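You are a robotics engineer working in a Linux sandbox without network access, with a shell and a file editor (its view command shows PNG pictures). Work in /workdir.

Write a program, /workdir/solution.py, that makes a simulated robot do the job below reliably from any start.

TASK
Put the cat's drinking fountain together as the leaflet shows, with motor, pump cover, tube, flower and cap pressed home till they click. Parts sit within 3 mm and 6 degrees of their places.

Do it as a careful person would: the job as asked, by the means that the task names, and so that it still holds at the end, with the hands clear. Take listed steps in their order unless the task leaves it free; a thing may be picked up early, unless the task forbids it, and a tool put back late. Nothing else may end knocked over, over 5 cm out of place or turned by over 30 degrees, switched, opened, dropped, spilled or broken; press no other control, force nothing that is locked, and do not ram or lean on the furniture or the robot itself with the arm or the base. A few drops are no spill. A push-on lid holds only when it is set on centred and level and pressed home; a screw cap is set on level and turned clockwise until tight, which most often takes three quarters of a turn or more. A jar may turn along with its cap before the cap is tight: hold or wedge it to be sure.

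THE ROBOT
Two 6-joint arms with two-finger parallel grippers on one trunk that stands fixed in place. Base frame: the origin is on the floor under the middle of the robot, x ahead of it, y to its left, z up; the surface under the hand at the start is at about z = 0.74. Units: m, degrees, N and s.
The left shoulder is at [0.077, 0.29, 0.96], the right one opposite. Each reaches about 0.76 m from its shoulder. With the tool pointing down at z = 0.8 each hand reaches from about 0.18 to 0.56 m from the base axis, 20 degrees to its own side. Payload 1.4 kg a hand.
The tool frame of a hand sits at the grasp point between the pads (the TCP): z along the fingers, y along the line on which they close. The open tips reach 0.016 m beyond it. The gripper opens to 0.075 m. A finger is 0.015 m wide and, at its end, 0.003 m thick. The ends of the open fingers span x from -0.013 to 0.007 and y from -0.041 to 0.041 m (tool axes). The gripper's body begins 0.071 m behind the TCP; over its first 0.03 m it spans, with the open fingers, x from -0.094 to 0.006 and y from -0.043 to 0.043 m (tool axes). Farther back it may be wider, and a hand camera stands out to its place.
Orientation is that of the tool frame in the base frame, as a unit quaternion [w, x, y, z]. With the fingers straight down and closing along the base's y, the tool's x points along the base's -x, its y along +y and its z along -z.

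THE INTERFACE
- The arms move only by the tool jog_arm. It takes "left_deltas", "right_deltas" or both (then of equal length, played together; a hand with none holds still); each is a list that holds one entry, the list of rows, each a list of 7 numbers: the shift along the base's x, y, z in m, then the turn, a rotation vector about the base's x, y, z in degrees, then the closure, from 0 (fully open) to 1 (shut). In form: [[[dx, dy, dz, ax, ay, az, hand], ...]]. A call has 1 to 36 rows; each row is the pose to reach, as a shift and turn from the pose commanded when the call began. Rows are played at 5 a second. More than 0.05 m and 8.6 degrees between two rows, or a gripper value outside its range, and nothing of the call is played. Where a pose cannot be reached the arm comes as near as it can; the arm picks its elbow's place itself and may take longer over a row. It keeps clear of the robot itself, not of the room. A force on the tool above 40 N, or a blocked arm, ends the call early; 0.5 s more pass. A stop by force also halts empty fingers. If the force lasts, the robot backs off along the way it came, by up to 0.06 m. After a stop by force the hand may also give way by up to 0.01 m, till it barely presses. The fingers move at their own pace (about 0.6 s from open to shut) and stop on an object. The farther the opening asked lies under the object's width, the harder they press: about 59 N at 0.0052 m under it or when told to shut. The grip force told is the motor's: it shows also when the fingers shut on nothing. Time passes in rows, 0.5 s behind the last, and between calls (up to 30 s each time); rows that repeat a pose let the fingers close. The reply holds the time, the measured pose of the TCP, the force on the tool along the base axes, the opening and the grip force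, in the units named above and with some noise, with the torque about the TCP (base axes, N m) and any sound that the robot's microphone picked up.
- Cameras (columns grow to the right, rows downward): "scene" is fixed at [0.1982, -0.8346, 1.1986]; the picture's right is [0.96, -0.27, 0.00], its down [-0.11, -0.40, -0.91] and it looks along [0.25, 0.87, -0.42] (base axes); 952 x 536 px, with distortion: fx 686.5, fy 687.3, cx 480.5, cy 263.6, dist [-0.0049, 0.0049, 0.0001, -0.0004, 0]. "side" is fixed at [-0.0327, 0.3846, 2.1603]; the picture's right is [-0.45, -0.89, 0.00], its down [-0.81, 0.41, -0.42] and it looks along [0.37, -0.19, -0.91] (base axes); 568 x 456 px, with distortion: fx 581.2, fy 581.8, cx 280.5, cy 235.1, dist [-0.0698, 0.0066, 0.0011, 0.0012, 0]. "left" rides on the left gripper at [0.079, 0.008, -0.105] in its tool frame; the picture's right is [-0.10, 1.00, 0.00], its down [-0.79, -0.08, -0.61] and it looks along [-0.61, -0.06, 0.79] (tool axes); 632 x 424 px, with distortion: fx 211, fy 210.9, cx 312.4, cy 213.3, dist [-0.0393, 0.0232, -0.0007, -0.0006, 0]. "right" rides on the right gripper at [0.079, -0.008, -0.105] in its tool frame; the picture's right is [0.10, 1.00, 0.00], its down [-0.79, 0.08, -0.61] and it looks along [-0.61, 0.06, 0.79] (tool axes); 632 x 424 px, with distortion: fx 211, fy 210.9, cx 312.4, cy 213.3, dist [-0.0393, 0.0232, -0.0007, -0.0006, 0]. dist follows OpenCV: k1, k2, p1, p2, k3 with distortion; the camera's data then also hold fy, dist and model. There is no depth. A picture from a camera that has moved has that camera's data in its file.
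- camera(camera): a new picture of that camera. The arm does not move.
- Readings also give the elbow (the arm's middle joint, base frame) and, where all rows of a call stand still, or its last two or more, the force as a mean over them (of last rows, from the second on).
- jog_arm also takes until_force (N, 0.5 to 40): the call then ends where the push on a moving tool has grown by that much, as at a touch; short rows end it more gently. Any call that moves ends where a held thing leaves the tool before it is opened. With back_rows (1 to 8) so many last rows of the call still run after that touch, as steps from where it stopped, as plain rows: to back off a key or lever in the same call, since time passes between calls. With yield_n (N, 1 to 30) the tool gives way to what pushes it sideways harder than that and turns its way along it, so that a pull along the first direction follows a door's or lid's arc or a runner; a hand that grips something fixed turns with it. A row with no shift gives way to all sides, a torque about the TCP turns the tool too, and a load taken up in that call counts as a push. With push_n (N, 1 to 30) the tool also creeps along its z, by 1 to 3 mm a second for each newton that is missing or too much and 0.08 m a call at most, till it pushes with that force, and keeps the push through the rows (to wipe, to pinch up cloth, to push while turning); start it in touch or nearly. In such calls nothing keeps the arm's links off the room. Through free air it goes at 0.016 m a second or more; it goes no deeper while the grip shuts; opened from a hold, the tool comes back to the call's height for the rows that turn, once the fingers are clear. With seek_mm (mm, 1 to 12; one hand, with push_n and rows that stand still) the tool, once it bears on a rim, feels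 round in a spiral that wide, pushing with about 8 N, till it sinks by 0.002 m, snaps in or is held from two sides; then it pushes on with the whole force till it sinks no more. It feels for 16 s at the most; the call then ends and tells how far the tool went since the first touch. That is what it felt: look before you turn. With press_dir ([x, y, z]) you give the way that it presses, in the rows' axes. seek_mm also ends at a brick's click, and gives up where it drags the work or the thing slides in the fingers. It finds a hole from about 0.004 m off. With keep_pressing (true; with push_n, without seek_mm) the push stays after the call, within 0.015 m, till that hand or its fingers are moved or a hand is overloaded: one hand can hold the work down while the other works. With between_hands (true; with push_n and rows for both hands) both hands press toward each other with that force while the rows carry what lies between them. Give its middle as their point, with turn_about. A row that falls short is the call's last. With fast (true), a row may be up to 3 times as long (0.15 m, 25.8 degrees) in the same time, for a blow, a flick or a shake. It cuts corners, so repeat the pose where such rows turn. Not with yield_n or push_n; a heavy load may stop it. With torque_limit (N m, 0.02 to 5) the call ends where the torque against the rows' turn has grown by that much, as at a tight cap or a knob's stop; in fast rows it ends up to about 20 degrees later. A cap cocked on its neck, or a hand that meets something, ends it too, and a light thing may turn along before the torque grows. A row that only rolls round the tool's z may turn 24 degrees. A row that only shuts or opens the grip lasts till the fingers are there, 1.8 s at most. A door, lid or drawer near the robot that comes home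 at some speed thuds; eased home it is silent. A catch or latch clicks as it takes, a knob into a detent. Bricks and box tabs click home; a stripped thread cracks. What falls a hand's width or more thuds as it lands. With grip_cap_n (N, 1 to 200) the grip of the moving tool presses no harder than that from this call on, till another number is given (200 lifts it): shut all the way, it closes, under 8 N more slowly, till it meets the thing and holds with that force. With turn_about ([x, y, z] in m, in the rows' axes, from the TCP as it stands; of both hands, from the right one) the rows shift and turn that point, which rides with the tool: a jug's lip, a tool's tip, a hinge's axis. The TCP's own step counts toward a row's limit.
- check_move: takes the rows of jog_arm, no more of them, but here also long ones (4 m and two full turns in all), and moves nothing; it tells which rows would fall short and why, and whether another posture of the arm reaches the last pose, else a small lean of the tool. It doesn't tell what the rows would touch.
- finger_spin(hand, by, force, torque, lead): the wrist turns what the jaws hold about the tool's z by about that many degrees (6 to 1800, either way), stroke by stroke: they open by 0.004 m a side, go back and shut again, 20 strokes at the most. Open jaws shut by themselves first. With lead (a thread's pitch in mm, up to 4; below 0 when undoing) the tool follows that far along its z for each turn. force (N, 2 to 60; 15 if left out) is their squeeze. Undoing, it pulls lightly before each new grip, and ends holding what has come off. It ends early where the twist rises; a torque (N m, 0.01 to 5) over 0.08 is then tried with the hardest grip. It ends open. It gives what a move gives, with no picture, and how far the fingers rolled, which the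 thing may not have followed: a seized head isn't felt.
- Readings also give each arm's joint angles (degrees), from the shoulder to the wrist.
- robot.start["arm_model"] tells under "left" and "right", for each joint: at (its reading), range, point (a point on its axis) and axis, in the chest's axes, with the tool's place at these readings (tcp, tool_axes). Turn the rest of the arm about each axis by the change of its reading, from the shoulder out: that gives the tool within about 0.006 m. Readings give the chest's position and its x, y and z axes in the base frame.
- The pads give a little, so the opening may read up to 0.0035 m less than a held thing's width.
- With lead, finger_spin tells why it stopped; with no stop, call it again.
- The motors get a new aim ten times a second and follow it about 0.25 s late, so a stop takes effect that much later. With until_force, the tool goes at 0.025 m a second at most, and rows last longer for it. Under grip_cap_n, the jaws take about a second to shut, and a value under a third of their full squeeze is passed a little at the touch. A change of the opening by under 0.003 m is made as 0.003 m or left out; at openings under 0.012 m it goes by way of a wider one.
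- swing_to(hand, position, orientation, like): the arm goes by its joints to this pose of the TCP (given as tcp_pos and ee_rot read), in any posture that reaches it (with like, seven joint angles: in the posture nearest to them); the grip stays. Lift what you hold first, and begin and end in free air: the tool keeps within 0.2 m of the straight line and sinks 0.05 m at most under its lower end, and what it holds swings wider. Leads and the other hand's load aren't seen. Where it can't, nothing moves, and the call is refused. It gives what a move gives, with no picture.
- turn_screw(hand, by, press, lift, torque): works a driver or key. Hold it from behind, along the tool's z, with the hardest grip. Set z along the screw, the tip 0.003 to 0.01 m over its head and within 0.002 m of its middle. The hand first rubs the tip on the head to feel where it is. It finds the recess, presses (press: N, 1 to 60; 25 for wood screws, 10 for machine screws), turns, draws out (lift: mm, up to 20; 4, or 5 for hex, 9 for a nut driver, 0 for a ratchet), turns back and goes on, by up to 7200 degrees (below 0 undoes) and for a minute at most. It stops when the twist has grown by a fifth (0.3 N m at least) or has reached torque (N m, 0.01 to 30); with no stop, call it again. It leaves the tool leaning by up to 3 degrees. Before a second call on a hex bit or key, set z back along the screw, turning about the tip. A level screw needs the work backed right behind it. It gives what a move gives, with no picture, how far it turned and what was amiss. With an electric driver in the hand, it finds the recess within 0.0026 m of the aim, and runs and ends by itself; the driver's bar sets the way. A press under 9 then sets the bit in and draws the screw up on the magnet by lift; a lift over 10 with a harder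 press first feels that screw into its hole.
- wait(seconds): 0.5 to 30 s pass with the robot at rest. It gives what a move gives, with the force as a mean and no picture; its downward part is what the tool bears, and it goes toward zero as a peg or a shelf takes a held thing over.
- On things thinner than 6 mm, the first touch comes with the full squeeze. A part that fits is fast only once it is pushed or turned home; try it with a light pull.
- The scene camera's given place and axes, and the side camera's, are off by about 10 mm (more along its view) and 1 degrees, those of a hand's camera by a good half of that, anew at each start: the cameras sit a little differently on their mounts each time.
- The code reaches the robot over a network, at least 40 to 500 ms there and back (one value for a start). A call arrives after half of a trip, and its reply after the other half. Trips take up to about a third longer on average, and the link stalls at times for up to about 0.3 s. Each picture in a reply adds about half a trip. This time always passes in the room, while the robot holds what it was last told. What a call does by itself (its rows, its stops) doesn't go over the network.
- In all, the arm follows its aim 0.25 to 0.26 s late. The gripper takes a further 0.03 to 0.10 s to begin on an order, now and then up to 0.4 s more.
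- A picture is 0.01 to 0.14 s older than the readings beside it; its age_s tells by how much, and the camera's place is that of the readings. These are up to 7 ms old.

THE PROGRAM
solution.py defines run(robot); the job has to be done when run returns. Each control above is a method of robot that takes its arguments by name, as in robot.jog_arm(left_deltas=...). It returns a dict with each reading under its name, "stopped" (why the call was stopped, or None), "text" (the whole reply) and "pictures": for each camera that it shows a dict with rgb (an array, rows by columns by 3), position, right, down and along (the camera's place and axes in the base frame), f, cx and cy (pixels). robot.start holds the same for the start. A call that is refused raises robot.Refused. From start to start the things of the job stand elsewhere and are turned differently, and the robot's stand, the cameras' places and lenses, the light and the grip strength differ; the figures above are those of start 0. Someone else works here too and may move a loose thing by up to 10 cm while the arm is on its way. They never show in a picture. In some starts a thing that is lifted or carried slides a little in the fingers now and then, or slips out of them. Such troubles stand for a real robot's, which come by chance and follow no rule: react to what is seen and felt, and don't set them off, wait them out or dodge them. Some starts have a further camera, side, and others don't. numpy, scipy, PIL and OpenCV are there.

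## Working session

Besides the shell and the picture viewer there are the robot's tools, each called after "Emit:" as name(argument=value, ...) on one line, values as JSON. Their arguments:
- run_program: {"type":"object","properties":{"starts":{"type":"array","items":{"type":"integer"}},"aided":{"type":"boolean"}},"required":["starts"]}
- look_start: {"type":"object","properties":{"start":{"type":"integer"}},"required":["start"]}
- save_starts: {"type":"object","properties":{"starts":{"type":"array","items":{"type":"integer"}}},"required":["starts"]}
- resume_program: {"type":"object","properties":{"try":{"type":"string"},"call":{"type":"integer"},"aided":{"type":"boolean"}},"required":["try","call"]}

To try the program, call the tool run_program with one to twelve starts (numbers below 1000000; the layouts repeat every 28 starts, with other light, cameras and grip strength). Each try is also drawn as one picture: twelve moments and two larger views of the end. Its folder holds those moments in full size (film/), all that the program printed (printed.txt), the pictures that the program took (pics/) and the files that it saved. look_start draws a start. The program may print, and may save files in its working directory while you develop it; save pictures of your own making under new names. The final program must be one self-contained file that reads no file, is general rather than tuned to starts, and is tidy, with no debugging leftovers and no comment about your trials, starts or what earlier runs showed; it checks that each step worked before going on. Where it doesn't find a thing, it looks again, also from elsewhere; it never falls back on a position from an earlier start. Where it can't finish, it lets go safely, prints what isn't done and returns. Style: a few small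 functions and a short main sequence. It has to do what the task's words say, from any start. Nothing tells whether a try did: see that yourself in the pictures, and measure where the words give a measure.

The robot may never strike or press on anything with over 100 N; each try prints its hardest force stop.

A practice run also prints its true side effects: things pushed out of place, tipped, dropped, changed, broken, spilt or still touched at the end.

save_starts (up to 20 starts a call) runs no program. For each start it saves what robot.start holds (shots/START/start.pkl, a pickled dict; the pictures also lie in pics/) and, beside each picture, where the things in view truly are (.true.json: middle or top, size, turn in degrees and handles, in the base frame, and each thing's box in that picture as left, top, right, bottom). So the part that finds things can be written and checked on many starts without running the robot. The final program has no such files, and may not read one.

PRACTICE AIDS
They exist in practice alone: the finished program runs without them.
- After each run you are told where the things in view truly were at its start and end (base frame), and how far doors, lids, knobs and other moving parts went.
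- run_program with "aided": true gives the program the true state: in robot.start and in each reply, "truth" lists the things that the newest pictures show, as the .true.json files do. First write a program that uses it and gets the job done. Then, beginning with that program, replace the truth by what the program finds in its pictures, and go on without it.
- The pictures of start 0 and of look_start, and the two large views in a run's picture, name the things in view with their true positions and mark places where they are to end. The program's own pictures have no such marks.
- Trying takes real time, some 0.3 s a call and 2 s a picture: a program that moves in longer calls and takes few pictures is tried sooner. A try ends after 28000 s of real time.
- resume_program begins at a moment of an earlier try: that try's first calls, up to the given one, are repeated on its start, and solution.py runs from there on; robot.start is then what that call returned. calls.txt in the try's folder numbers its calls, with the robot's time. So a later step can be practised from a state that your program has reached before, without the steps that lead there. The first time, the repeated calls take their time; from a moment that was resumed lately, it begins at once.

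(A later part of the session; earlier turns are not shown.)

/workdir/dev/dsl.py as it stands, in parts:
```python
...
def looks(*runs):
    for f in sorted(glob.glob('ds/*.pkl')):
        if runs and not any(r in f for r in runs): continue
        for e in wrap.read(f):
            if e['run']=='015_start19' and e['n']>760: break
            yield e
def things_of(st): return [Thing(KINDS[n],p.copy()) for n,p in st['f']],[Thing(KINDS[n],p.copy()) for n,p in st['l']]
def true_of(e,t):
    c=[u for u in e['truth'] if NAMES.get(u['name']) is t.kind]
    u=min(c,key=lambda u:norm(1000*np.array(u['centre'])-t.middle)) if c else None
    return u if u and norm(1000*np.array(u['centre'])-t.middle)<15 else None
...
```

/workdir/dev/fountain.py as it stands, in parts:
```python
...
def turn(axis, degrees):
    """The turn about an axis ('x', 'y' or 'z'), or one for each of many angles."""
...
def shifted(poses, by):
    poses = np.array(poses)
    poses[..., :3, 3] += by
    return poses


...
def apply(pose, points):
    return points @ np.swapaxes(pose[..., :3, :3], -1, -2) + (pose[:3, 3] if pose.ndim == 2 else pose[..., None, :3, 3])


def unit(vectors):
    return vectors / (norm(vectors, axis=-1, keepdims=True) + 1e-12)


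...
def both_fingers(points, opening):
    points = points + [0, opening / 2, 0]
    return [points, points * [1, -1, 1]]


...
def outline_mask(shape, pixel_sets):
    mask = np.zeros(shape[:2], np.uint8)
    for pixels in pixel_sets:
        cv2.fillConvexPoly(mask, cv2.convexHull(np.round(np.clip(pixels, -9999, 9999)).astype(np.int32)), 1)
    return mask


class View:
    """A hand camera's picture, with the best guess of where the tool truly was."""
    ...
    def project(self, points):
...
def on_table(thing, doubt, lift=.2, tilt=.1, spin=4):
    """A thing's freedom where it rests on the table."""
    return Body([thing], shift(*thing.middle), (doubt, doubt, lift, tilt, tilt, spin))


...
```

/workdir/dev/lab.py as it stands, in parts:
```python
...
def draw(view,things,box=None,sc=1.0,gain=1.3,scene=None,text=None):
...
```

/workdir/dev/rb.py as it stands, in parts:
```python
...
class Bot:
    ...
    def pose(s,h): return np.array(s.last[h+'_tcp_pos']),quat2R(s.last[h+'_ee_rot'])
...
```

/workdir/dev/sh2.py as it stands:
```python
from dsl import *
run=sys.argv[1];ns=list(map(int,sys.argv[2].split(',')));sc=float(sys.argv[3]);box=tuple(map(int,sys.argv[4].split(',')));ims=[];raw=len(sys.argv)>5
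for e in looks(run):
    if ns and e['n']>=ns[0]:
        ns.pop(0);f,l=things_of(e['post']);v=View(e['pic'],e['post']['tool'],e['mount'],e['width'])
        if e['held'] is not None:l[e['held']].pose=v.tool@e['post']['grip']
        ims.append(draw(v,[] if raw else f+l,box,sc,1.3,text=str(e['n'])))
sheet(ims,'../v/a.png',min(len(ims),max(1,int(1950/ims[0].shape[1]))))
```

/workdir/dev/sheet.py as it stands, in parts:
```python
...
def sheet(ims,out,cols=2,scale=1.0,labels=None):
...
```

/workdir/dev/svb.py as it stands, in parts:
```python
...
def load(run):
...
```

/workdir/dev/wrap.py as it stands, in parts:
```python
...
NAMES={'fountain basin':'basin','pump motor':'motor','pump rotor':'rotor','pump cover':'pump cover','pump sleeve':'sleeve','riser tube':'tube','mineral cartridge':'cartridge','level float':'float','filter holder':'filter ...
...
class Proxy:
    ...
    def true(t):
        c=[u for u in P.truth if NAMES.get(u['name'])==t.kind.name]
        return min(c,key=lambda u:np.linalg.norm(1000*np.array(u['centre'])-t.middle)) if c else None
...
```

```bash
cd /workdir/dev; ./q 024_start44 700 800 150 | cut -c1-150
```

```text
#700 r set_fingers [709.8 -305. 777.9] L[-2.3 -0.8 0.4] F 1.2 w 26.7 
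#701 r pick [704.4 -305.7 790.8] L[2.9 -0.1 7.7] F -2.7 w 26.7 e[-4. 2.7 -3.4] f15.0/9 t1.2/1
#702 @r [0. 0. 0. 0. -0. -0.] h0.20 e[-2. 2.5 -0.] f11.6/9 t1.6/1 
#702 PUT_DOWN right [624. -388. 740.]
#703 r travel [617.1 -385.7 836.6] L[3.8 -2.3 5.2] F -1.2 w 26.7 e[-2.3 1.3 1.1] f57.5/58 t0.5/1
#704 @r [-0. 0. -0. -0. -0. 0.] h0.88 e[-2.4 1.3 1.1] f57.5/58 t0.5/1 
#705 r steer [617.9 -388.2 804.9] L[0. 0.3 -0.8] F -0.7 w 26.7 e[-2.3 2.9 1.8] f25.8/27 t0.3/0
#706 @r [0. 0. 0. -0. 0. 0.] h0.89 e[-2.2 2.9 1.7] f25.8/27 t0.3/0 
#707 r steer [618.8 -389.6 786.] L[-0.8 2. -1.7] F -1.0 w 26.7 e[-1.2 3.1 1.6] f6.9/7 t0.1/1
#708 r steer [617.9 -388.3 784.9] L[-0.7 2.3 -1.6] F -1.4 w 26.7 e[-1.3 1.8 1.7] f5.8/6 t0.1/1
#709 @r [0. -0. 0. 0. 0. 0.] h0.91 e[-1.3 1.8 1.7] f5.9/6 t0.1/1 
#709 SINK right 0.0 3
#710 r sink [618.1 -388.2 782.] L[-0.9 2.2 -1.6] F -0.7 w 26.7 e[-1.5 1.7 1.6] f2.9/3 t0.1/1
#711 r sink [618.4 -388.3 778.8] L[-1.2 2.3 -0.9] F -0.2 w 26.7 e[-1.8 1.8 1.8] f-0.3/0 t0.1/1
#712 r sink [619. -388.5 777.3] L[-1.7 2.5 -1.9] F 1.2 w 26.7 e[-1.5 2.1 2.3] f-1.7/0 t0.4/0
#713 r sink [620.1 -387.7 776.6] L[-2.7 1.7 -3.8] F 0.9 w 26.7 e[-1.7 0.3 1.9] f-2.3/0 t0.8/0
#714 r sink [622.1 -388.6 776.4] L[-4.7 2.6 -6.1] F 3.2 w 26.7 e[-1.9 1.3 2.1] f-2.5/0 t1.3/0
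#714 RELEASE right 44
#715 r set_fingers [622.2 -388.6 777.] L[-4.8 2.6 -6.8] F 0.1 w 43.7 e[-2.1 1.3 1.4] f-1.8/0 t1.5/0
#716 r release [621.8 -387.4 798.2] L[-4.4 1.4 -1.9] F -1.3 w 43.7 
#717 @r [-0.1 -0.3 1.2 0.3 -0.5 -0.] 
#717 NEXT_MOVE dish[629.2 -388.4 757.5] None
#717 plan right lean 25 r 572 joints [-7. 66. 49. 40. 99. 21.] to [0. 0. 72.7] True
#717 PICK right dish[629.2 -388.4 757.5] [1.2 4.5 38.]
#718 r travel [626.2 -386.6 815.3] L[-5.5 2. -5.2] F -0.0 w 43.7 
#719 r set_fingers [626.1 -386.6 815.2] L[0.1 0. 0.1] F 0.2 w 43.7 
#720 @r [0.7 0.5 -0.1 -0. -0.4 -0.] 
#721 r steer [622.9 -387. 800.5] L[1.3 0.3 2.7] F -0.5 w 43.7 
#722 @r [0.1 0.5 -0.4 0.1 -0.3 0.] 
#723 r steer [625.7 -386.7 782.2] L[-0.4 -0.6 -1.5] F 0.7 w 43.7 
#724 r steer [623. -387.6 776.1] L[0.6 -0.6 0.5] F -0.2 w 43.7 
#725 r steer [624.2 -388.1 776.6] L[0.4 -0. 1.8] F -0.1 w 43.7 
#726 @r [0.1 0. 0.2 0.1 -0.2 0.] 
#727 r set_fingers [624.4 -387.6 777.4] L[0.3 -0.4 1.2] F 0.0 w 26.7 
#728 r pick [620.4 -387. 794.2] L[4.3 -1. 4.5] F -2.2 w 26.7 e[-1. 1.5 -0.8] f17.4/15 t0.7/1
#729 @r [0. -0. -0. -0. 0. 0.] h0.83 e[-0.8 1.3 -0.] f16.6/16 t0.8/1 
#729 INSERT right [0. 0. 72.7]
#729 ENTER right [-0. 0. 72.7]
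#729 COME_TO_WATCH left [486.9 36.3 850.7]
#730 r travel [311. -414.4 973.3] L[-2. -0.7 1.] F -1.7 w 26.7 e[-0. 1.7 -1.4] f197.5/157 t24.2/23
#731 l travel [537.1 227.3 988.2] L[3.3 -0.5 -0.3] F 0.1 w 74.5 
#732 l come_to_watch [537. 227.4 988.1] L[0.1 -0.1 0.1] F 1.0 w 74.5 
#733 @l [-1.2 -1.4 -0.3 -0.2 -0.1 -0.] basi 1620/81
#734 @l [-0.1 -0. 0. -0.1 -0.1 -0.] basi 1622/81
#736 r travel [484.4 35.8 928.2] L[3.4 1.4 -0.] F -1.3 w 26.9 e[2.4 -0.5 -5.9] f150.5/142 t1.0/2
#738 @l [-0. 0. 0. -0. -0. 0.] basi 865/74
#738 watch e[-0.8 5. 5.3] f139.3/142 t0.4/2
#739 r steer [486.6 36.2 915.4] L[0. -0.1 -0.6] F -2.9 w 26.9 e[-0.4 3.8 5.6] f133.9/137 t0.3/1
#741 @l [0. 0. 0. -0. -0. 0.] basi 770/74
#741 watch e[-2.4 6.5 7.7] f131.8/137 t1.3/1
#742 r steer [486.6 36.2 913.2] L[0.3 -0. 0.9] F -3.0 w 26.9 e[-3.2 5.9 7.7] f131.8/138 t0.3/1
#744 @l [0. 0. 0. -0. 0. 0.] basi 738/69
#744 watch e[-2.7 6. 8.] f131.4/138 t0.4/1
#745 r steer [486.1 35.6 906.5] L[0.8 0.5 1.] F -0.9 w 26.9 e[-2.6 6.7 7.4] f125.1/132 t0.4/0
#746 r steer [488.5 37.3 908.] L[-1.1 -0.7 -0.4] F -2.7 w 26.9 e[-3.2 6. 6.8] f126.6/133 t0.1/0
#747 r steer [484.7 33.9 905.3] L[0.8 1.6 1.1] F -0.6 w 26.9 e[-3.1 6.5 6.7] f123.8/129 t0.6/1
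#748 r steer [487.4 36.4 905.8] L[-0. 1.4 1.9] F -1.8 w 26.9 e[-3. 5.8 7.1] f124.4/130 t0.2/0
#749 r steer [487. 36.1 906.7] L[-0.4 1.4 1.9] F -1.6 w 26.9 e[-2.5 6.1 6.2] f125.3/131 t0.2/0
#751 @l [0. 0. 0. -0. -0. 0.] basi 665/71
#751 watch e[-3.1 7.6 10.3] f121.2/131 t0.1/0
#752 r steer [487.2 36.8 908.1] L[-0.9 0.8 0.3] F -2.8 w 26.9 e[-3.1 7.2 11.7] f126.8/137 t0.7/1
#753 r steer [486.2 36.7 907.1] L[-0.6 0.2 -0.1] F -2.4 w 26.9 e[-3. 7.6 11.8] f125.7/137 t0.2/0
#754 r steer [486.2 36.7 907.1] L[-0.2 -0.4 -0.6] F -2.6 w 26.9 e[-3. 7.6 11.8] f125.7/137 t0.2/0
#755 r steer [485.5 34.8 903.6] L[0.9 1. 2.4] F -0.8 w 26.9 e[-4.1 8.6 11.2] f122.2/132 t0.4/1
#756 r steer [487.3 37.5 908.3] L[0.1 -0.4 0.6] F -2.0 w 26.9 e[-5. 5.8 10.5] f127.0/137 t0.1/0
#758 @l [0. 0. 0. -0. -0. 0.] basi 665/67
#758 watch e[-2.1 6.3 8.1] f129.3/137 t0.3/0
#759 r steer [486. 35. 904.4] L[0.4 0.6 2.9] F -1.4 w 26.9 e[-3.8 9.3 7.5] f123.0/130 t0.5/1
#760 r steer [486.7 35.5 906.6] L[0.1 1.1 2.9] F -2.2 w 26.9 e[-2.7 7.8 7.2] f125.2/131 t0.1/1
#761 r steer [485.1 36. 906.8] L[1.3 1.2 2.7] F -1.7 w 26.9 e[-2.1 7.4 8.1] f125.3/132 t0.2/1
#762 r steer [487.8 36.8 909.2] L[-0.1 0.4 0.] F -1.8 w 26.9 e[-2.9 8.3 8.6] f127.9/135 t0.4/1
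#763 r steer [485.9 35. 902.7] L[0.3 1.4 4.] F -1.2 w 26.9 e[-2.6 9.2 7.2] f121.3/128 t0.7/1
#765 @l [0. -0. 0. -0. -0. 0.] basi 630/65
#765 watch e[-3.1 8.1 10.] f118.5/128 t0.5/1
#766 r steer [483.5 35.2 908.9] L[0.6 0.5 1.6] F -1.9 w 26.9 e[-2.7 8.1 10.9] f127.6/138 t0.4/0
#767 r steer [484.3 33.5 904.7] L[0.1 1.3 3.5] F -1.0 w 26.9 e[-2.5 8.8 11.2] f123.3/134 t0.4/1
#768 r steer [484.1 35.8 908.9] L[-0.2 -0.3 1.2] F -2.2 w 26.9 e[-1.5 7.4 11.9] f127.6/139 t0.5/0
#769 r steer [483.9 33.3 907.] L[-0.4 0.7 0.8] F -1.4 w 26.9 e[-2.1 9.1 11.9] f125.6/137 t0.2/0
#770 r steer [482.2 33.4 904.2] L[1.2 1.5 3.2] F -1.0 w 26.9 e[-1.3 8. 11.6] f122.8/133 t0.5/1
#772 @l [0. 0. 0. -0. -0. 0.] basi 667/71
#772 watch e[-3.3 8.2 10.8] f123.6/133 t0.3/1
#773 r steer [484.5 34.3 909.3] L[0.5 1. 0.5] F -2.6 w 26.9 e[-2.8 7.6 10.5] f127.9/139 t0.5/0
#774 r steer [484.2 33.7 905.7] L[0.1 1.1 1.4] F -1.1 w 26.9 e[-2.5 7.5 10.1] f124.3/134 t0.2/1
#775 r steer [482.5 33.6 905.4] L[1.4 1.3 2.5] F -2.1 w 26.9 e[-3.6 8.4 11.4] f124.0/134 t0.6/1
#776 r steer [485.1 36. 909.] L[0.1 -0.9 -0.] F -2.4 w 26.9 e[-3.5 7. 10.8] f127.7/138 t0.4/0
#777 r steer [482.1 32.6 905.8] L[1.8 0.3 0.8] F -1.6 w 26.9 e[-3.2 7.5 11.1] f124.3/134 t0.5/1
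#779 @l [0. 0. 0. -0. 0. -0.] basi 706/65
#779 watch e[-3.3 7.7 10.4] f125.0/134 t0.4/1
#780 r steer [485.3 34. 907.5] L[0.5 -0. -0.2] F -2.4 w 26.9 e[-4.5 7.8 10.3] f126.1/136 t0.4/0
#781 r steer [483.5 32.4 903.1] L[1. 1.2 3.3] F -1.0 w 26.9 e[-4.5 8.6 9.7] f121.7/130 t0.5/1
#782 r steer [484.7 34.1 908.3] L[0.1 0.8 1.5] F -1.8 w 26.9 e[-3.9 7.7 10.5] f126.9/137 t0.3/0
#783 r steer [483.6 33. 904.2] L[0.5 1.4 3.9] F -1.2 w 26.9 e[-3.6 7.9 9.6] f122.8/131 t0.5/1
#784 r steer [486.3 35.1 909.8] L[-1.9 -0. 0.6] F -2.1 w 26.9 e[-4.6 7.7 10.] f128.4/138 t0.5/0
#786 @l [0. -0. 0. -0. -0. 0.] basi 711/65
#786 watch e[-3.3 7.7 10.] f128.3/138 t0.6/0
#787 r steer [482. 32.8 905.] L[-0.1 0.8 2.2] F -0.9 w 26.9 e[-3.2 8.2 9.8] f123.6/132 t0.5/1
#788 r steer [485.5 35.3 909.1] L[-1.9 -0.9 -0.4] F -1.8 w 26.9 e[-4. 7.5 9.7] f127.7/137 t0.5/0
#789 r steer [480.2 30.9 903.2] L[1.8 1.9 3.1] F -1.4 w 26.9 e[-3.2 8.2 9.7] f121.7/129 t1.0/2
#790 r steer [486.6 36.2 908.5] L[-1. -0.7 1.1] F -2.0 w 26.9 e[-5.1 6.5 9.3] f127.1/136 t0.8/0
#791 r steer [481.1 31.9 904.7] L[1.6 1.1 2.9] F -1.4 w 26.9 e[-3.2 8.2 9.1] f123.3/130 t0.9/2
#793 @l [0. 0. 0. -0. -0. 0.] basi 695/63
#793 watch e[-3.5 7.7 9.8] f122.5/130 t0.7/2
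#794 r steer [486.1 35.2 909.] L[-0.6 -0.6 0.3] F -2.1 w 26.9 e[-4.6 7.4 10.6] f127.7/138 t0.9/0
#795 r steer [482.1 32.1 904.9] L[1.2 0.8 2.] F -1.4 w 26.9 e[-4.2 7.8 9.9] f123.4/131 t0.6/1
#796 r steer [483.9 33.2 907.7] L[1.2 1.1 0.8] F -1.5 w 26.9 e[-4.2 7.6 10.] f126.3/134 t0.3/1
#797 r steer [484.4 34. 907.] L[0.5 0.5 0.2] F -2.1 w 26.9 e[-3.8 7.6 10.7] f125.6/136 t0.4/1
#798 r steer [484.3 33.5 906.2] L[0.1 0.6 0.5] F -1.6 w 26.9 e[-3.6 8.1 10.5] f124.8/135 t0.6/1
#800 @l [0. -0. 0. -0. -0. 0.] basi 698/64
#800 watch e[-3.6 7.7 9.9] f125.4/135 t0.6/1
#800 SINK right 69.7 6
```

```bash
cd /workdir/dev; cat mkds.py; python sh2.py 024_start44 738,744,772 2.4 150,40,420,300
```

```text
# replays runs with the code they ran with and stores each look with the state before and after it
import sys,os,types,pickle
os.environ.setdefault('OMP_NUM_THREADS','1');os.environ.setdefault('OPENBLAS_NUM_THREADS','1')
import numpy as np,wrap
from multiprocessing import Pool
def state(w): return dict(f=[(t.kind.name,t.pose.copy()) for t in w.fountain],l=[(t.kind.name,t.pose.copy()) for t in w.loose])
def job(run):
    F=types.ModuleType('used');sys.modules['used']=F;exec(open('/workdir/runs/%s/used.txt'%run).read(),F.__dict__)
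    P=wrap.Proxy(None,'/workdir/runs/%s/log.pkl'%run,None,None);out=open('ds/%s.pkl'%run,'wb');_look=F.Workplace.look;_view=F.Arm.view;V={};F.print=lambda *a:0
    def view(a):
        t,d=a.tool,a.doubt(a.reading);v=_view(a);pic=dict(P.o['pictures'][a.hand]);pic['rgb']=np.asarray(pic['rgb'],np.uint8)
        V[a.hand]=dict(hand=a.hand,pic=pic,mount=a.mount,width=a.width,reading=a.reading,tool=t,doubt=d,view=v);return v
    F.Arm.view=view
    def look(w,arm,**kw):
        V.clear();pre=state(w);pre.update(tool=arm.tool,grip=None if arm.held is None else arm.grip.copy(),doubt=arm.doubt(arm.reading));held=w.loose.index(arm.held) if arm.held else None;h=arm.held
        v=_look(w,arm,**kw);post=state(w);post.update(tool=arm.tool,grip=None if arm.held is None else arm.grip.copy())
        if h is not None and (h not in w.loose or w.loose.index(h)!=held):return v
        fr=sys._getframe(1);names=[]
        while fr and len(names)<4:names.append(fr.f_code.co_name);fr=fr.f_back
        for x in V.values():x['post']=x.pop('view').tool
        own=V.pop(arm.hand)
        pickle.dump(dict(run=run,n=P.n,hand=arm.hand,pic=own['pic'],mount=arm.mount,width=arm.width,reading=arm.reading,pre=pre,post=post,held=held,truth=P.truth,where=names,other=next(iter(V.values()),None)),out)
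        return v
    F.Workplace.look=look
    try:F.run(P)
    except BaseException as e:print(run,P.n,repr(e)[:80])
if __name__=='__main__':Pool(2,maxtasksperchild=1).map(job,sys.argv[1:],1)
```

View /workdir/v/a.png

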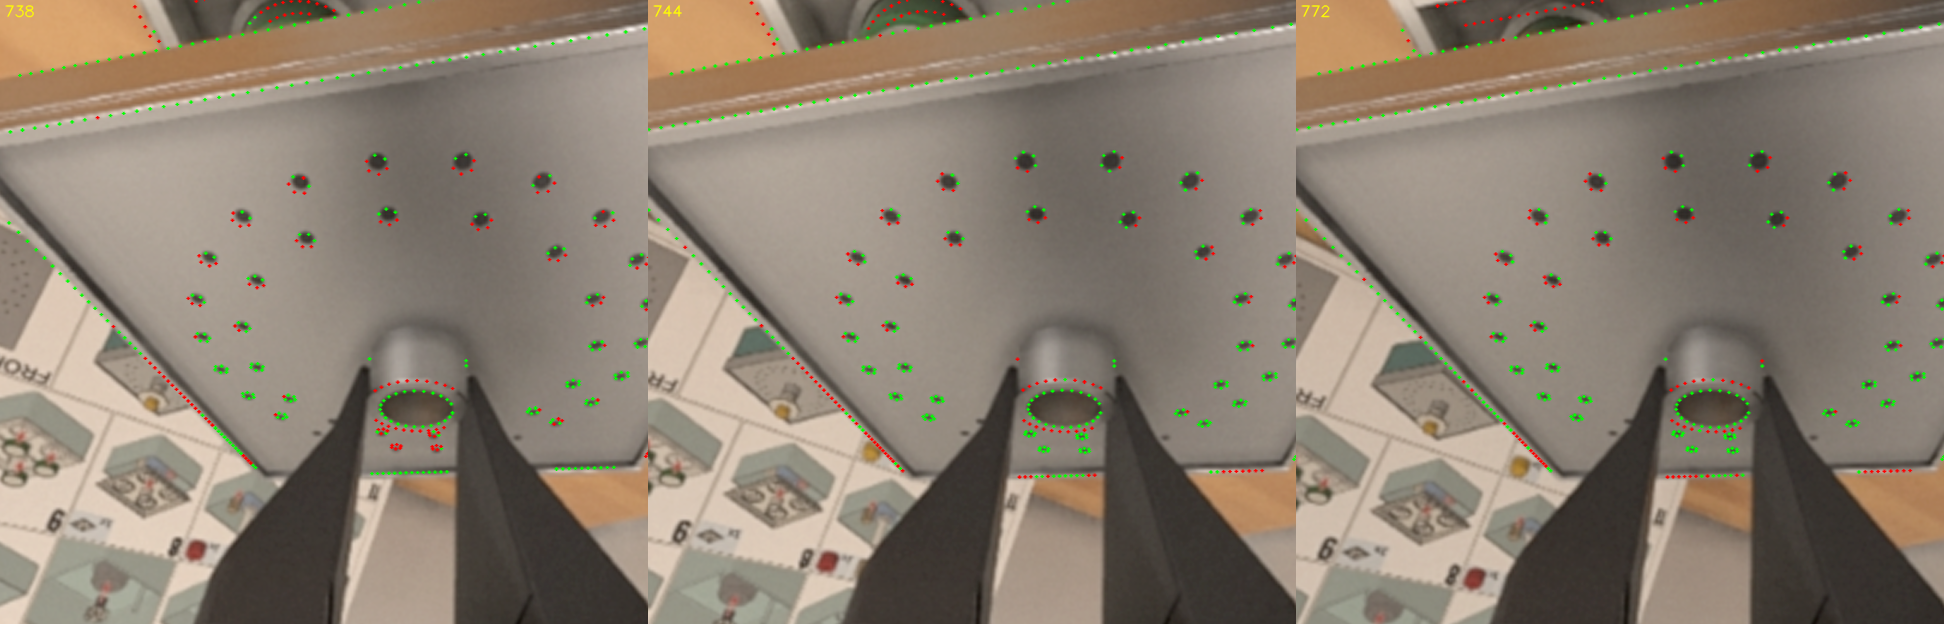

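```bash
cd /workdir/dev; cat > sh3.py <<'E'
# watcher's view: python sh3.py RUN calls scale halfsize [raw]
from dsl import *
run=sys.argv[1];ns=list(map(int,sys.argv[2].split(',')));sc=float(sys.argv[3]);hs=int(sys.argv[4]);ims=[];raw=[]
for e in looks(run):
    if ns and e['n']>=ns[0] and e['other']:
        ns.pop(0);f,l=things_of(e['post']);o=e['other'];v=View(o['pic'],o['post'],o['mount'],o['width'])
        h=l[e['held']];h.pose=e['post']['tool']@e['post']['grip'];c=v.project(h.middle/2+f[0].middle/2).astype(int);box=(c[0]-hs,c[1]-hs,c[0]+hs,c[1]+hs)
        ims.append(draw(v,f+l,box,sc,1.3,text=str(e['n'])));raw.append(draw(v,[],box,sc,1.3))
sheet(ims+(raw if len(sys.argv)>5 else []),'../v/a.png',min(len(ims),max(1,int(1950/ims[0].shape[1]))))
E
python sh3.py 024_start44 738,772 4 110 raw
```

```text
(no output)
```

View /workdir/v/a.png

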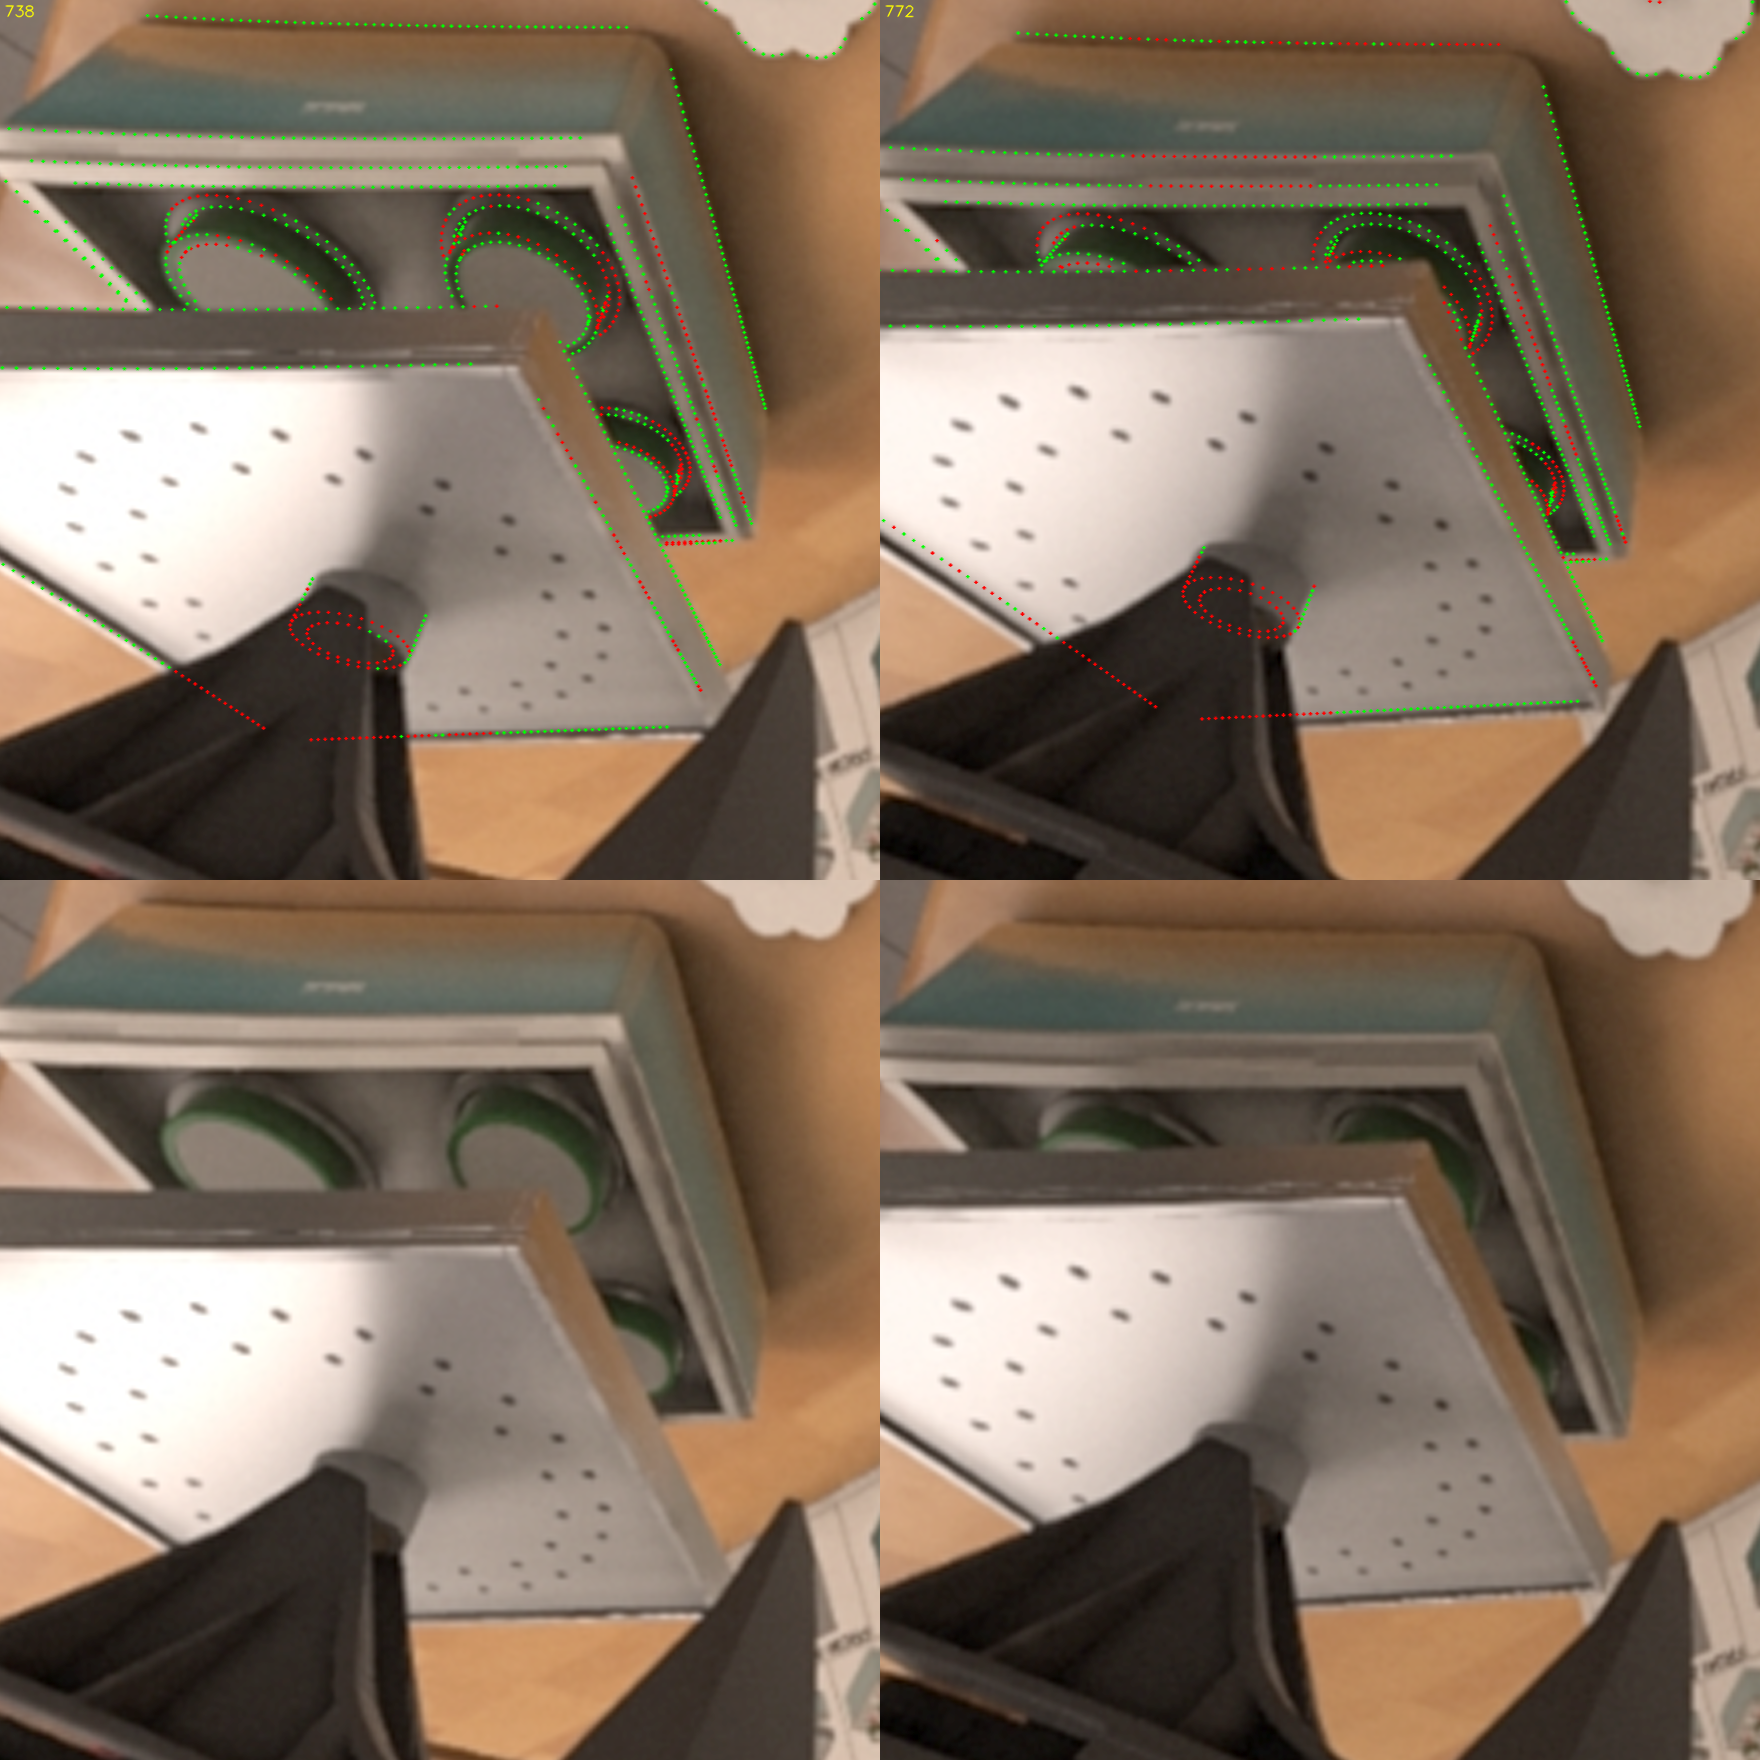

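```bash
cd /workdir/dev; ls -la ds | head -40; cat > w1.py <<'E'
# collects watcher views
from dsl import *
out=[];cnt={}
for e in looks():
    if not e.get('other') or e['held'] is None:continue
    f,l=things_of(e['post']);h=l[e['held']];h.pose=e['post']['tool']@e['post']['grip']
    u=[x for x in e['truth'] if NAMES.get(x['name']) is h.kind];b=true_of(e,f[0])
    if not u or not b:continue
    u=u[0];k=(e['run'],h.kind.name);cnt[k]=cnt.get(k,0)+1
    if cnt[k]>14 and cnt[k]%8:continue
    d=1000*(np.array(u['centre'])-b['centre'])-(h.middle-f[0].middle)
    out.append(dict(run=e['run'],n=e['n'],post=e['post'],held=e['held'],other=e['other'],d=d,width=e['width'],tilt=u['tilt'],pic=e['pic'],mount=e['mount']))
pickle.dump(out,open('watch.pkl','wb'));print(len(out),cnt)
E
python w1.py
```

```text
total 4367812
drwxr-xr-x 2 agent agent      4096 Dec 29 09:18 .
drwxr-xr-x 4 agent agent      4096 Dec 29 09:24 ..
-rw-r--r-- 1 agent agent 199276072 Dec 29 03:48 015_start0.pkl
-rw-r--r-- 1 agent agent  42295088 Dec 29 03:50 015_start12.pkl
-rw-r--r-- 1 agent agent  25211800 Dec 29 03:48 015_start17.pkl
-rw-r--r-- 1 agent agent 237507800 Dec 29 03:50 015_start19.pkl
-rw-r--r-- 1 agent agent 238059435 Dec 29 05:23 019_start1.pkl
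-rw-r--r-- 1 agent agent 229735853 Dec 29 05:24 019_start12.pkl
-rw-r--r-- 1 agent agent  71576275 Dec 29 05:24 019_start4.pkl
-rw-r--r-- 1 agent agent 233793588 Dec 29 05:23 019_start5.pkl
-rw-r--r-- 1 agent agent 211249355 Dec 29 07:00 021_start12.pkl
-rw-r--r-- 1 agent agent 211380819 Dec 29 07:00 021_start4.pkl
-rw-r--r-- 1 agent agent  90281844 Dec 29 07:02 021_start5.pkl
-rw-r--r-- 1 agent agent 207243542 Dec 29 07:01 021_start8.pkl
-rw-r--r-- 1 agent agent 233360684 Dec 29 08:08 022_start10.pkl
-rw-r--r-- 1 agent agent 206521355 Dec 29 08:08 022_start3.pkl
-rw-r--r-- 1 agent agent 170698926 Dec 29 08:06 022_start4.pkl
-rw-r--r-- 1 agent agent 196700907 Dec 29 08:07 022_start5.pkl
-rw-r--r-- 1 agent agent 286217411 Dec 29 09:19 024_start29.pkl
-rw-r--r-- 1 agent agent 422825347 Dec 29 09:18 024_start37.pkl
-rw-r--r-- 1 agent agent 212945978 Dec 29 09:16 024_start42.pkl
-rw-r--r-- 1 agent agent 367541306 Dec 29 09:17 024_start44.pkl
-rw-r--r-- 1 agent agent 271558603 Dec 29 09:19 024_start49.pkl
-rw-r--r-- 1 agent agent 106541302 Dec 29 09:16 024_start55.pkl
260 {('019_start1', 'filter holder'): 28, ('019_start1', 'dish'): 4, ('019_start12', 'filter holder'): 54, ('019_start5', 'filter holder'): 55, ('021_start12', 'filter holder'): 6, ('021_start12', 'dish'): 21, ('021_start4', 'filter holder'): 4, ('021_start4', 'dish'): 7, ('021_start8', 'filter holder'): 10, ('021_start8', 'dish'): 10, ('022_start10', 'filter holder'): 4, ('022_start10', 'dish'): 5, ('022_start3', 'filter holder'): 4, ('022_start3', 'dish'): 4, ('022_start4', 'filter holder'): 5, ('022_start4', 'dish'): 8, ('022_start5', 'filter holder'): 5, ('022_start5', 'dish'): 11, ('024_start29', 'filter holder'): 5, ('024_start29', 'dish'): 5, ('024_start37', 'filter holder'): 4, ('024_start37', 'dish'): 112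, ('024_start42', 'filter holder'): 9, ('024_start42', 'dish'): 10, ('024_start44', 'filter holder'): 4, ('024_start44', 'dish'): 107, ('024_start49', 'filter holder'): 7, ('024_start49', 'dish'): 7}
```

```bash
cd /workdir/dev; rm ds/015_* ds/019_start4.pkl; cat > w2.py <<'E'
from dsl import *
import dataclasses
D=pickle.load(open('watch.pkl','rb'))
def cover(v,tool,opening):
    covers=both_fingers(np.r_[FINGER_OUTER,FINGER_INNER,FINGER_ROOT],opening)+[PALM]
    m=outline_mask(v.rgb.shape,[v.project(apply(tool,p)) for p in covers]);v.clear=v.clear*(1-cv2.dilate(m,np.ones((5,5),np.uint8)))
rp0=F.rim_points
def mk_rp(far,grow):
    def rp(rim,eye):
        if not rim.dots:return rp0(rim,eye)
        radius=rim.radius;arc=np.radians(np.arange(0,360*(norm(eye)<far),60))
        outward,sides=np.c_[np.cos(arc),np.sin(arc),0*arc],rim.dots
        points=max(2 if rim.dots>8 else 1.4,grow*norm(eye))*outward+[radius,0,0]
        turns=turn('z',np.arange(sides)*360/sides)
        points=apply(turns,points).reshape(-1,3)+[rim.x,rim.y,rim.height];outward=apply(turns,outward).reshape(-1,3)
        near=(outward*(eye-points)).sum(1,keepdims=True)>0
        return points,np.cross([0,0,1],outward),outward,np.where(near,*rim.sides)
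    return rp
def trial(kind,mask=False,far=260,grow=0,rims=None,reps=3,twice=False,show=False,fn=None):
    F.rim_points=mk_rp(far,grow);rng=np.random.default_rng(0);R=[];by={}
    for e in D:
        f,l=things_of(e['post']);h=l[e['held']]
        if h.kind is not kind:continue
        if rims:h.kind=dataclasses.replace(kind,rims=rims)
        o=e['other'];true=shifted(e['post']['tool']@e['post']['grip'],e['d'])
        for r in range(reps):
            v=View(o['pic'],o['post'],o['mount'],o['width']);h.pose=shifted(true,rng.normal(0,[2.5,2.5,3]))
            if mask:cover(v,h.pose@inv(e['post']['grip']),e['width'])
            if fn:m=fn(v,h,f+l)
            else:
                m=fit(v,[on_table(h,4,4,1,1.5)],f+l)[h]
                if twice:m=fit(v,[on_table(h,4,4,1,1.5)],f+l,search=False)[h]
            d=true[:3,3]-h.pose[:3,3];s=unit((v.eye-h.middle)*[1,1,0])
            R.append([d@s,d@np.cross([0,0,1],s),d[2],m.share,norm(v.eye-h.middle)]);by.setdefault(e['run'],[]).append(R[-1])
    R=np.array(R);np.set_printoptions(precision=2)
    print(kind.name,'mask',mask,'far',far,grow,'n',len(R),'mean',R.mean(0),'rms',np.sqrt((R[:,:3]**2).mean(0)),'p90',np.percentile(abs(R[:,:3]),90,axis=0),'>2.5: %.2f'%(norm(R[:,:2],axis=1)>2.5).mean(),flush=True)
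    if show:
        for k,x in by.items():print('   ',k,np.mean(x,0),np.std(x,0)[:3])
if __name__=='__main__':
    trial(DISH,show=True)
    trial(DISH,True)
    trial(DISH,True,400)
    trial(DISH,True,400,.009,show=True)
    trial(HOLDER,show=True)
    trial(HOLDER,True)
    trial(HOLDER,True,400)
E
time python w2.py
```

```text
dish mask False far 260 0 n 417 mean [  0.81   0.19   1.85   0.71 313.84] rms [2.75 1.71 3.27] p90 [4.86 2.66 5.61] >2.5: 0.42
    019_start1 [ -0.32  -0.82   1.47   0.8  337.27] [0.8  1.04 0.69]
    021_start12 [  0.71   1.27   2.82   0.67 301.32] [1.36 0.89 2.12]
    021_start4 [  0.48   0.35   1.79   0.74 304.36] [1.55 0.84 1.49]
    021_start8 [ -0.01   1.51   0.25   0.72 305.33] [1.07 0.89 0.94]
    022_start10 [ -0.57  -0.01   1.06   0.76 291.98] [0.54 0.79 0.5 ]
    022_start3 [ -0.25   1.11   0.8    0.73 313.27] [1.38 0.86 1.82]
    022_start4 [ -0.39  -0.83   1.52   0.74 322.62] [1.59 1.68 1.9 ]
    022_start5 [  0.03  -0.08   1.23   0.74 327.04] [1.97 1.52 2.08]
    024_start29 [ -0.26   0.04   2.3    0.69 321.4 ] [2.4  0.92 2.08]
    024_start37 [  0.28  -1.23   1.46   0.67 309.31] [3.41 1.38 3.9 ]
    024_start42 [  0.13   0.     0.51   0.69 314.67] [1.02 0.9  1.27]
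    024_start44 [  4.08   1.63   3.76   0.73 309.5 ] [1.77 0.94 2.62]
    024_start49 [ -1.1   -1.83   0.92   0.7  361.09] [1.97 2.47 1.63]
dish mask True far 260 0 n 417 mean [  0.3    0.36   1.25   0.95 313.08] rms [2.37 1.61 2.63] p90 [3.72 2.6  4.43] >2.5: 0.40
dish mask True far 400 0 n 417 mean [ -0.26   0.32   0.23   0.95 311.95] rms [1.85 1.51 1.29] p90 [2.75 2.28 2.12] >2.5: 0.25
dish mask True far 400 0.009 n 417 mean [ -0.32   0.33   0.25   0.76 311.94] rms [2.07 1.56 1.46] p90 [3.14 2.31 2.48] >2.5: 0.34
    019_start1 [ -0.57  -0.7    1.21   0.91 336.92] [0.59 1.01 0.61]
    021_start12 [ -0.99   1.82  -0.34   0.75 297.87] [0.34 0.27 0.42]
    021_start4 [ -0.43  -0.1    0.78   0.82 303.04] [1.4  0.73 1.16]
    021_start8 [ -0.92   1.73  -0.8    0.77 303.99] [1.03 0.58 0.96]
    022_start10 [ -0.83   0.06   0.68   0.8  291.53] [0.62 0.86 0.7 ]
    022_start3 [ -2.03   0.21  -1.09   0.77 310.72] [0.96 0.49 1.03]
    022_start4 [ -1.16  -1.16   0.44   0.79 321.31] [1.31 1.81 1.29]
    022_start5 [ -1.73  -0.38  -0.14   0.75 324.89] [1.49 1.2  1.09]
    024_start29 [ -0.96  -0.23   0.5    0.73 319.61] [0.94 0.41 0.78]
    024_start37 [ -1.02  -0.48  -0.61   0.72 306.94] [1.79 1.25 1.42]
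    024_start42 [ -1.31   0.25  -0.63   0.76 312.94] [1.17 0.49 0.76]
    024_start44 [  2.89   1.5    1.97   0.78 307.47] [1.19 0.85 0.96]
    024_start49 [ -0.7   -1.55   0.9    0.8  361.34] [1.8  2.36 1.  ]
filter holder mask False far 260 0 n 363 mean [ -0.54   0.1   -0.56   0.69 326.98] rms [2.63 1.94 2.31] p90 [4.16 1.67 3.18] >2.5: 0.41
    019_start1 [ -2.4    0.27  -2.27   0.72 343.12] [1.   0.3  0.37]
    019_start12 [ -2.8    2.38  -1.7    0.42 339.56] [2.43 3.81 1.96]
    019_start5 [ -2.49  -0.12  -1.71   0.78 345.98] [1.57 0.39 2.24]
    021_start12 [  1.98  -0.59   1.01   0.66 295.01] [0.65 0.59 0.64]
    021_start4 [ -1.27   0.27  -1.4    0.76 296.49] [0.52 0.26 0.38]
    021_start8 [  1.82  -0.41   2.19   0.69 310.21] [0.68 0.35 0.78]
    022_start10 [  0.94  -0.12   0.1    0.84 337.94] [0.45 0.1  0.72]
    022_start3 [ -1.18  -1.19  -2.32   0.74 340.35] [1.01 0.39 0.37]
    022_start4 [ -0.38  -0.03  -1.69   0.76 296.16] [0.59 0.45 0.4 ]
    022_start5 [  2.37  -0.69   0.39   0.76 319.42] [0.2  1.13 0.21]
    024_start29 [  1.65  -0.4    2.09   0.67 325.85] [1.08 0.74 0.35]
    024_start37 [  1.46   0.14   1.4    0.75 336.88] [1.22 1.23 0.26]
    024_start42 [  3.75  -1.11   3.34   0.76 315.98] [1.33 0.61 0.62]
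    024_start44 [ -0.97  -1.06  -1.25   0.73 336.78] [0.25 0.39 0.3 ]
    024_start49 [ -0.54  -0.62  -2.03   0.76 290.42] [0.81 1.33 0.36]
filter holder mask True far 260 0 n 363 mean [ -0.61   0.09  -0.59   0.79 326.91] rms [2.73 1.87 2.3 ] p90 [4.4  1.71 3.18] >2.5: 0.41
filter holder mask True far 400 0 n 363 mean [ -0.55   0.14  -0.6    0.77 326.95] rms [2.66 2.   2.29] p90 [4.17 1.72 3.16] >2.5: 0.41
real	2m23.109s
user	2m12.915s
sys	0m8.871s
```

```bash
cd /workdir/dev; ./q 024_start44 800 872 150 | grep -v "steer\|@l" | cut -c1-110 | head -70
```

```text
#800 watch e[-3.6 7.7 9.9] f125.4/135 t0.6/1
#800 SINK right 69.7 6
#801 r sink [482.8 33. 897.5] L[1.4 1.5 2.9] F -1.1 w 26.9 e[-3.2 7.8 10.3] f116.1/124 t0.4/1
#802 r sink [482.9 33. 891.1] L[1.3 1.5 2.2] F -1.2 w 26.9 e[-3.3 7.8 10.6] f109.7/118 t0.4/1
#803 r sink [483.7 33.6 885.7] L[0.5 0.8 0.6] F 2.1 w 26.9 e[-2.2 8.1 11.] f104.3/114 t0.5/1
#804 r sink [483.8 33.7 885.] L[0.4 0.8 -2.2] F 5.5 w 26.9 e[-2.4 8. 11.7] f103.6/115 t0.6/0
#805 r sink [483.4 33.8 884.1] L[0.7 0.7 -4.9] F 8.3 w 26.9 e[-2.1 7.8 12.5] f102.8/115 t0.7/0
#806 r unload [483.7 33.9 884.8] L[0.5 0.6 -1.] F -1.7 w 26.9 e[-2.4 7.7 11.8] f103.5/115 t0.7/0
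#808 watch e[-4.3 7.9 11.1] f104.2/115 t0.7/0
#809 r enter [485.3 34.7 887.8] L[-0.2 0.3 0.7] F -2.6 w 26.9 e[-4.9 8.7 10.8] f106.5/116 t0.6/1
#814 SINK right 69.7 6
#815 r sink [485.9 37.6 885.6] L[0.2 -1. -1.6] F 1.1 w 26.9 e[-4.4 7.5 11.] f104.3/114 t0.9/1
#816 r sink [486.6 36.9 885.1] L[-0.4 -0.2 -4.6] F 6.8 w 26.9 e[-4.1 8.3 11.5] f103.8/115 t0.8/0
#817 r sink [486.9 36.9 884.1] L[-0.8 -0.3 -7.1] F 11.0 w 26.9 e[-4.5 8.2 12.5] f102.8/115 t1.0/0
#818 r unload [487.1 37.1 885.3] L[-1. -0.5 -2.2] F 1.1 w 26.9 e[-4.6 8.1 11.4] f104.0/114 t0.8/1
#820 watch e[-4. 7.9 11.4] f104.0/114 t0.7/1
#821 r enter [485.8 38. 886.4] L[-0.1 -1.1 0.6] F -2.3 w 26.9 e[-4.1 7.3 10.2] f105.2/114 t0.7/1
#822 SINK right 69.7 6
#823 r sink [485.1 37.3 885.1] L[-0.7 -0.7 -3.2] F 3.0 w 26.9 e[-3.5 7.9 11.4] f103.9/114 t0.8/1
#824 r sink [485.2 37.3 884.6] L[-0.7 -0.7 -6.2] F 8.0 w 26.9 e[-3.7 7.9 11.9] f103.4/115 t0.9/0
#825 r sink [485.3 37. 883.6] L[-0.9 -0.4 -8.7] F 11.7 w 26.9 e[-3.9 8.1 12.9] f102.4/115 t1.0/0
#826 r unload [485.4 37.4 885.3] L[-1. -0.9 -3.9] F 1.0 w 26.9 e[-3.8 7.8 11.3] f104.1/114 t0.7/1
#828 watch e[-4.6 8.4 11.3] f104.1/114 t0.5/1
#829 r enter [485.6 36.5 886.2] L[-0.5 -0.5 -0.8] F -2.3 w 26.9 e[-4.1 7.9 10.4] f105.0/113 t0.5/1
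#831 SINK right 69.7 6
#832 r sink [484.5 35.4 885.2] L[-1.3 1.8 -3.1] F 4.8 w 26.9 e[-4.1 7.8 11.3] f104.0/114 t0.6/1
#833 r sink [483.6 36.9 884.4] L[-0.4 0.2 -5.8] F 8.3 w 26.9 e[-3.3 6.4 12.1] f103.2/114 t0.5/1
#834 r unload [483.4 36.8 885.5] L[-0.2 0.3 -2.3] F -0.9 w 26.9 e[-2.9 6.5 11.1] f104.3/114 t0.4/1
#836 watch e[-4. 7.8 11.1] f104.3/114 t0.4/1
#837 r enter [484.6 35.5 887.3] L[-0.4 0.6 -0.1] F -2.3 w 26.9 e[-5.2 8.2 10.3] f106.1/115 t0.3/1
#840 SINK right 69.7 6
#841 r sink [484.4 36.5 885.3] L[0.2 1.1 -1.7] F 6.0 w 26.9 e[-5.1 9.1 11.2] f104.2/113 t0.6/1
#842 r sink [484.2 37. 884.6] L[0.4 0.6 -4.5] F 6.8 w 26.9 e[-4.9 8.6 11.9] f103.5/114 t0.6/1
#843 r sink [484.1 36.8 883.8] L[0.5 0.8 -7.2] F 10.6 w 26.9 e[-4.9 8.7 12.7] f102.7/114 t0.7/1
#844 r unload [484.8 36.6 885.7] L[-0.2 1. -3.2] F 2.6 w 26.9 e[-5.6 8.8 10.8] f104.6/114 t0.7/1
#846 watch e[-4.8 9.3 11.9] f103.5/114 t0.7/1
#847 r enter [483.2 36. 886.] L[0.7 1.3 -0.6] F -2.4 w 26.9 e[-3.8 8.8 11.5] f104.8/115 t0.5/1
#849 SINK right 69.7 6
#850 r sink [484.1 37. 883.8] L[0.7 0.4 -2.6] F 6.9 w 26.9 e[-3.7 8.8 12.7] f102.6/114 t0.5/1
#851 r unload [484.8 36.7 885.2] L[0. 0.6 -0.1] F -2.4 w 26.9 e[-4.3 9.1 11.3] f104.0/114 t0.5/1
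#853 watch e[-4.1 8.6 11.4] f104.0/114 t0.5/1
#854 r enter [483.7 37.2 888.9] L[0.9 0.6 0.1] F -2.3 w 26.9 e[-4.2 8.5 11.6] f107.8/117 t0.4/1
#855 SINK right 69.7 6
#856 r sink [484.8 35.8 884.2] L[0.9 1.3 -2.8] F 4.6 w 26.9 e[-5.2 9.9 12.4] f103.0/113 t0.7/1
#857 r sink [485. 35.8 883.3] L[0.6 1.2 -5.5] F 4.8 w 26.9 e[-4.5 9.8 13.2] f102.2/113 t0.7/1
#858 r sink [485.3 35.9 882.4] L[0.4 1.2 -8.1] F 11.2 w 26.9 e[-4.8 9.7 14.1] f101.3/114 t0.6/1
#859 r unload [485.2 35.9 883.6] L[0.5 1.2 -3.1] F 2.4 w 26.9 e[-4.7 9.7 12.9] f102.5/113 t0.8/1
#861 watch e[-3.9 9. 11.7] f103.7/113 t0.8/1
#862 r enter [484.8 37.9 886.1] L[0. 0.1 -0.3] F 0.4 w 26.9 e[-4.3 7.9 10.5] f104.9/113 t0.8/1
#867 SINK right 69.7 6
#868 r sink [484.9 38.5 885.] L[-0.6 -0.3 -3.4] F 6.7 w 26.9 e[-3.6 8.3 11.5] f103.8/114 t0.4/1
#869 r unload [484.8 37.8 885.5] L[-0.4 0.4 -0.2] F -0.9 w 26.9 e[-3.4 9.1 11.1] f104.3/114 t0.4/1
#871 watch e[-4.4 8.6 11.5] f103.9/114 t0.3/1
#872 r enter [484.9 37.2 886.5] L[0.1 1.1 2.5] F -1.4 w 26.9 e[-4.8 8.3 10.1] f105.3/113 t0.4/1
#872 TROUBLE Trouble the dish does not go into its seat
#872 LET_GO right
```

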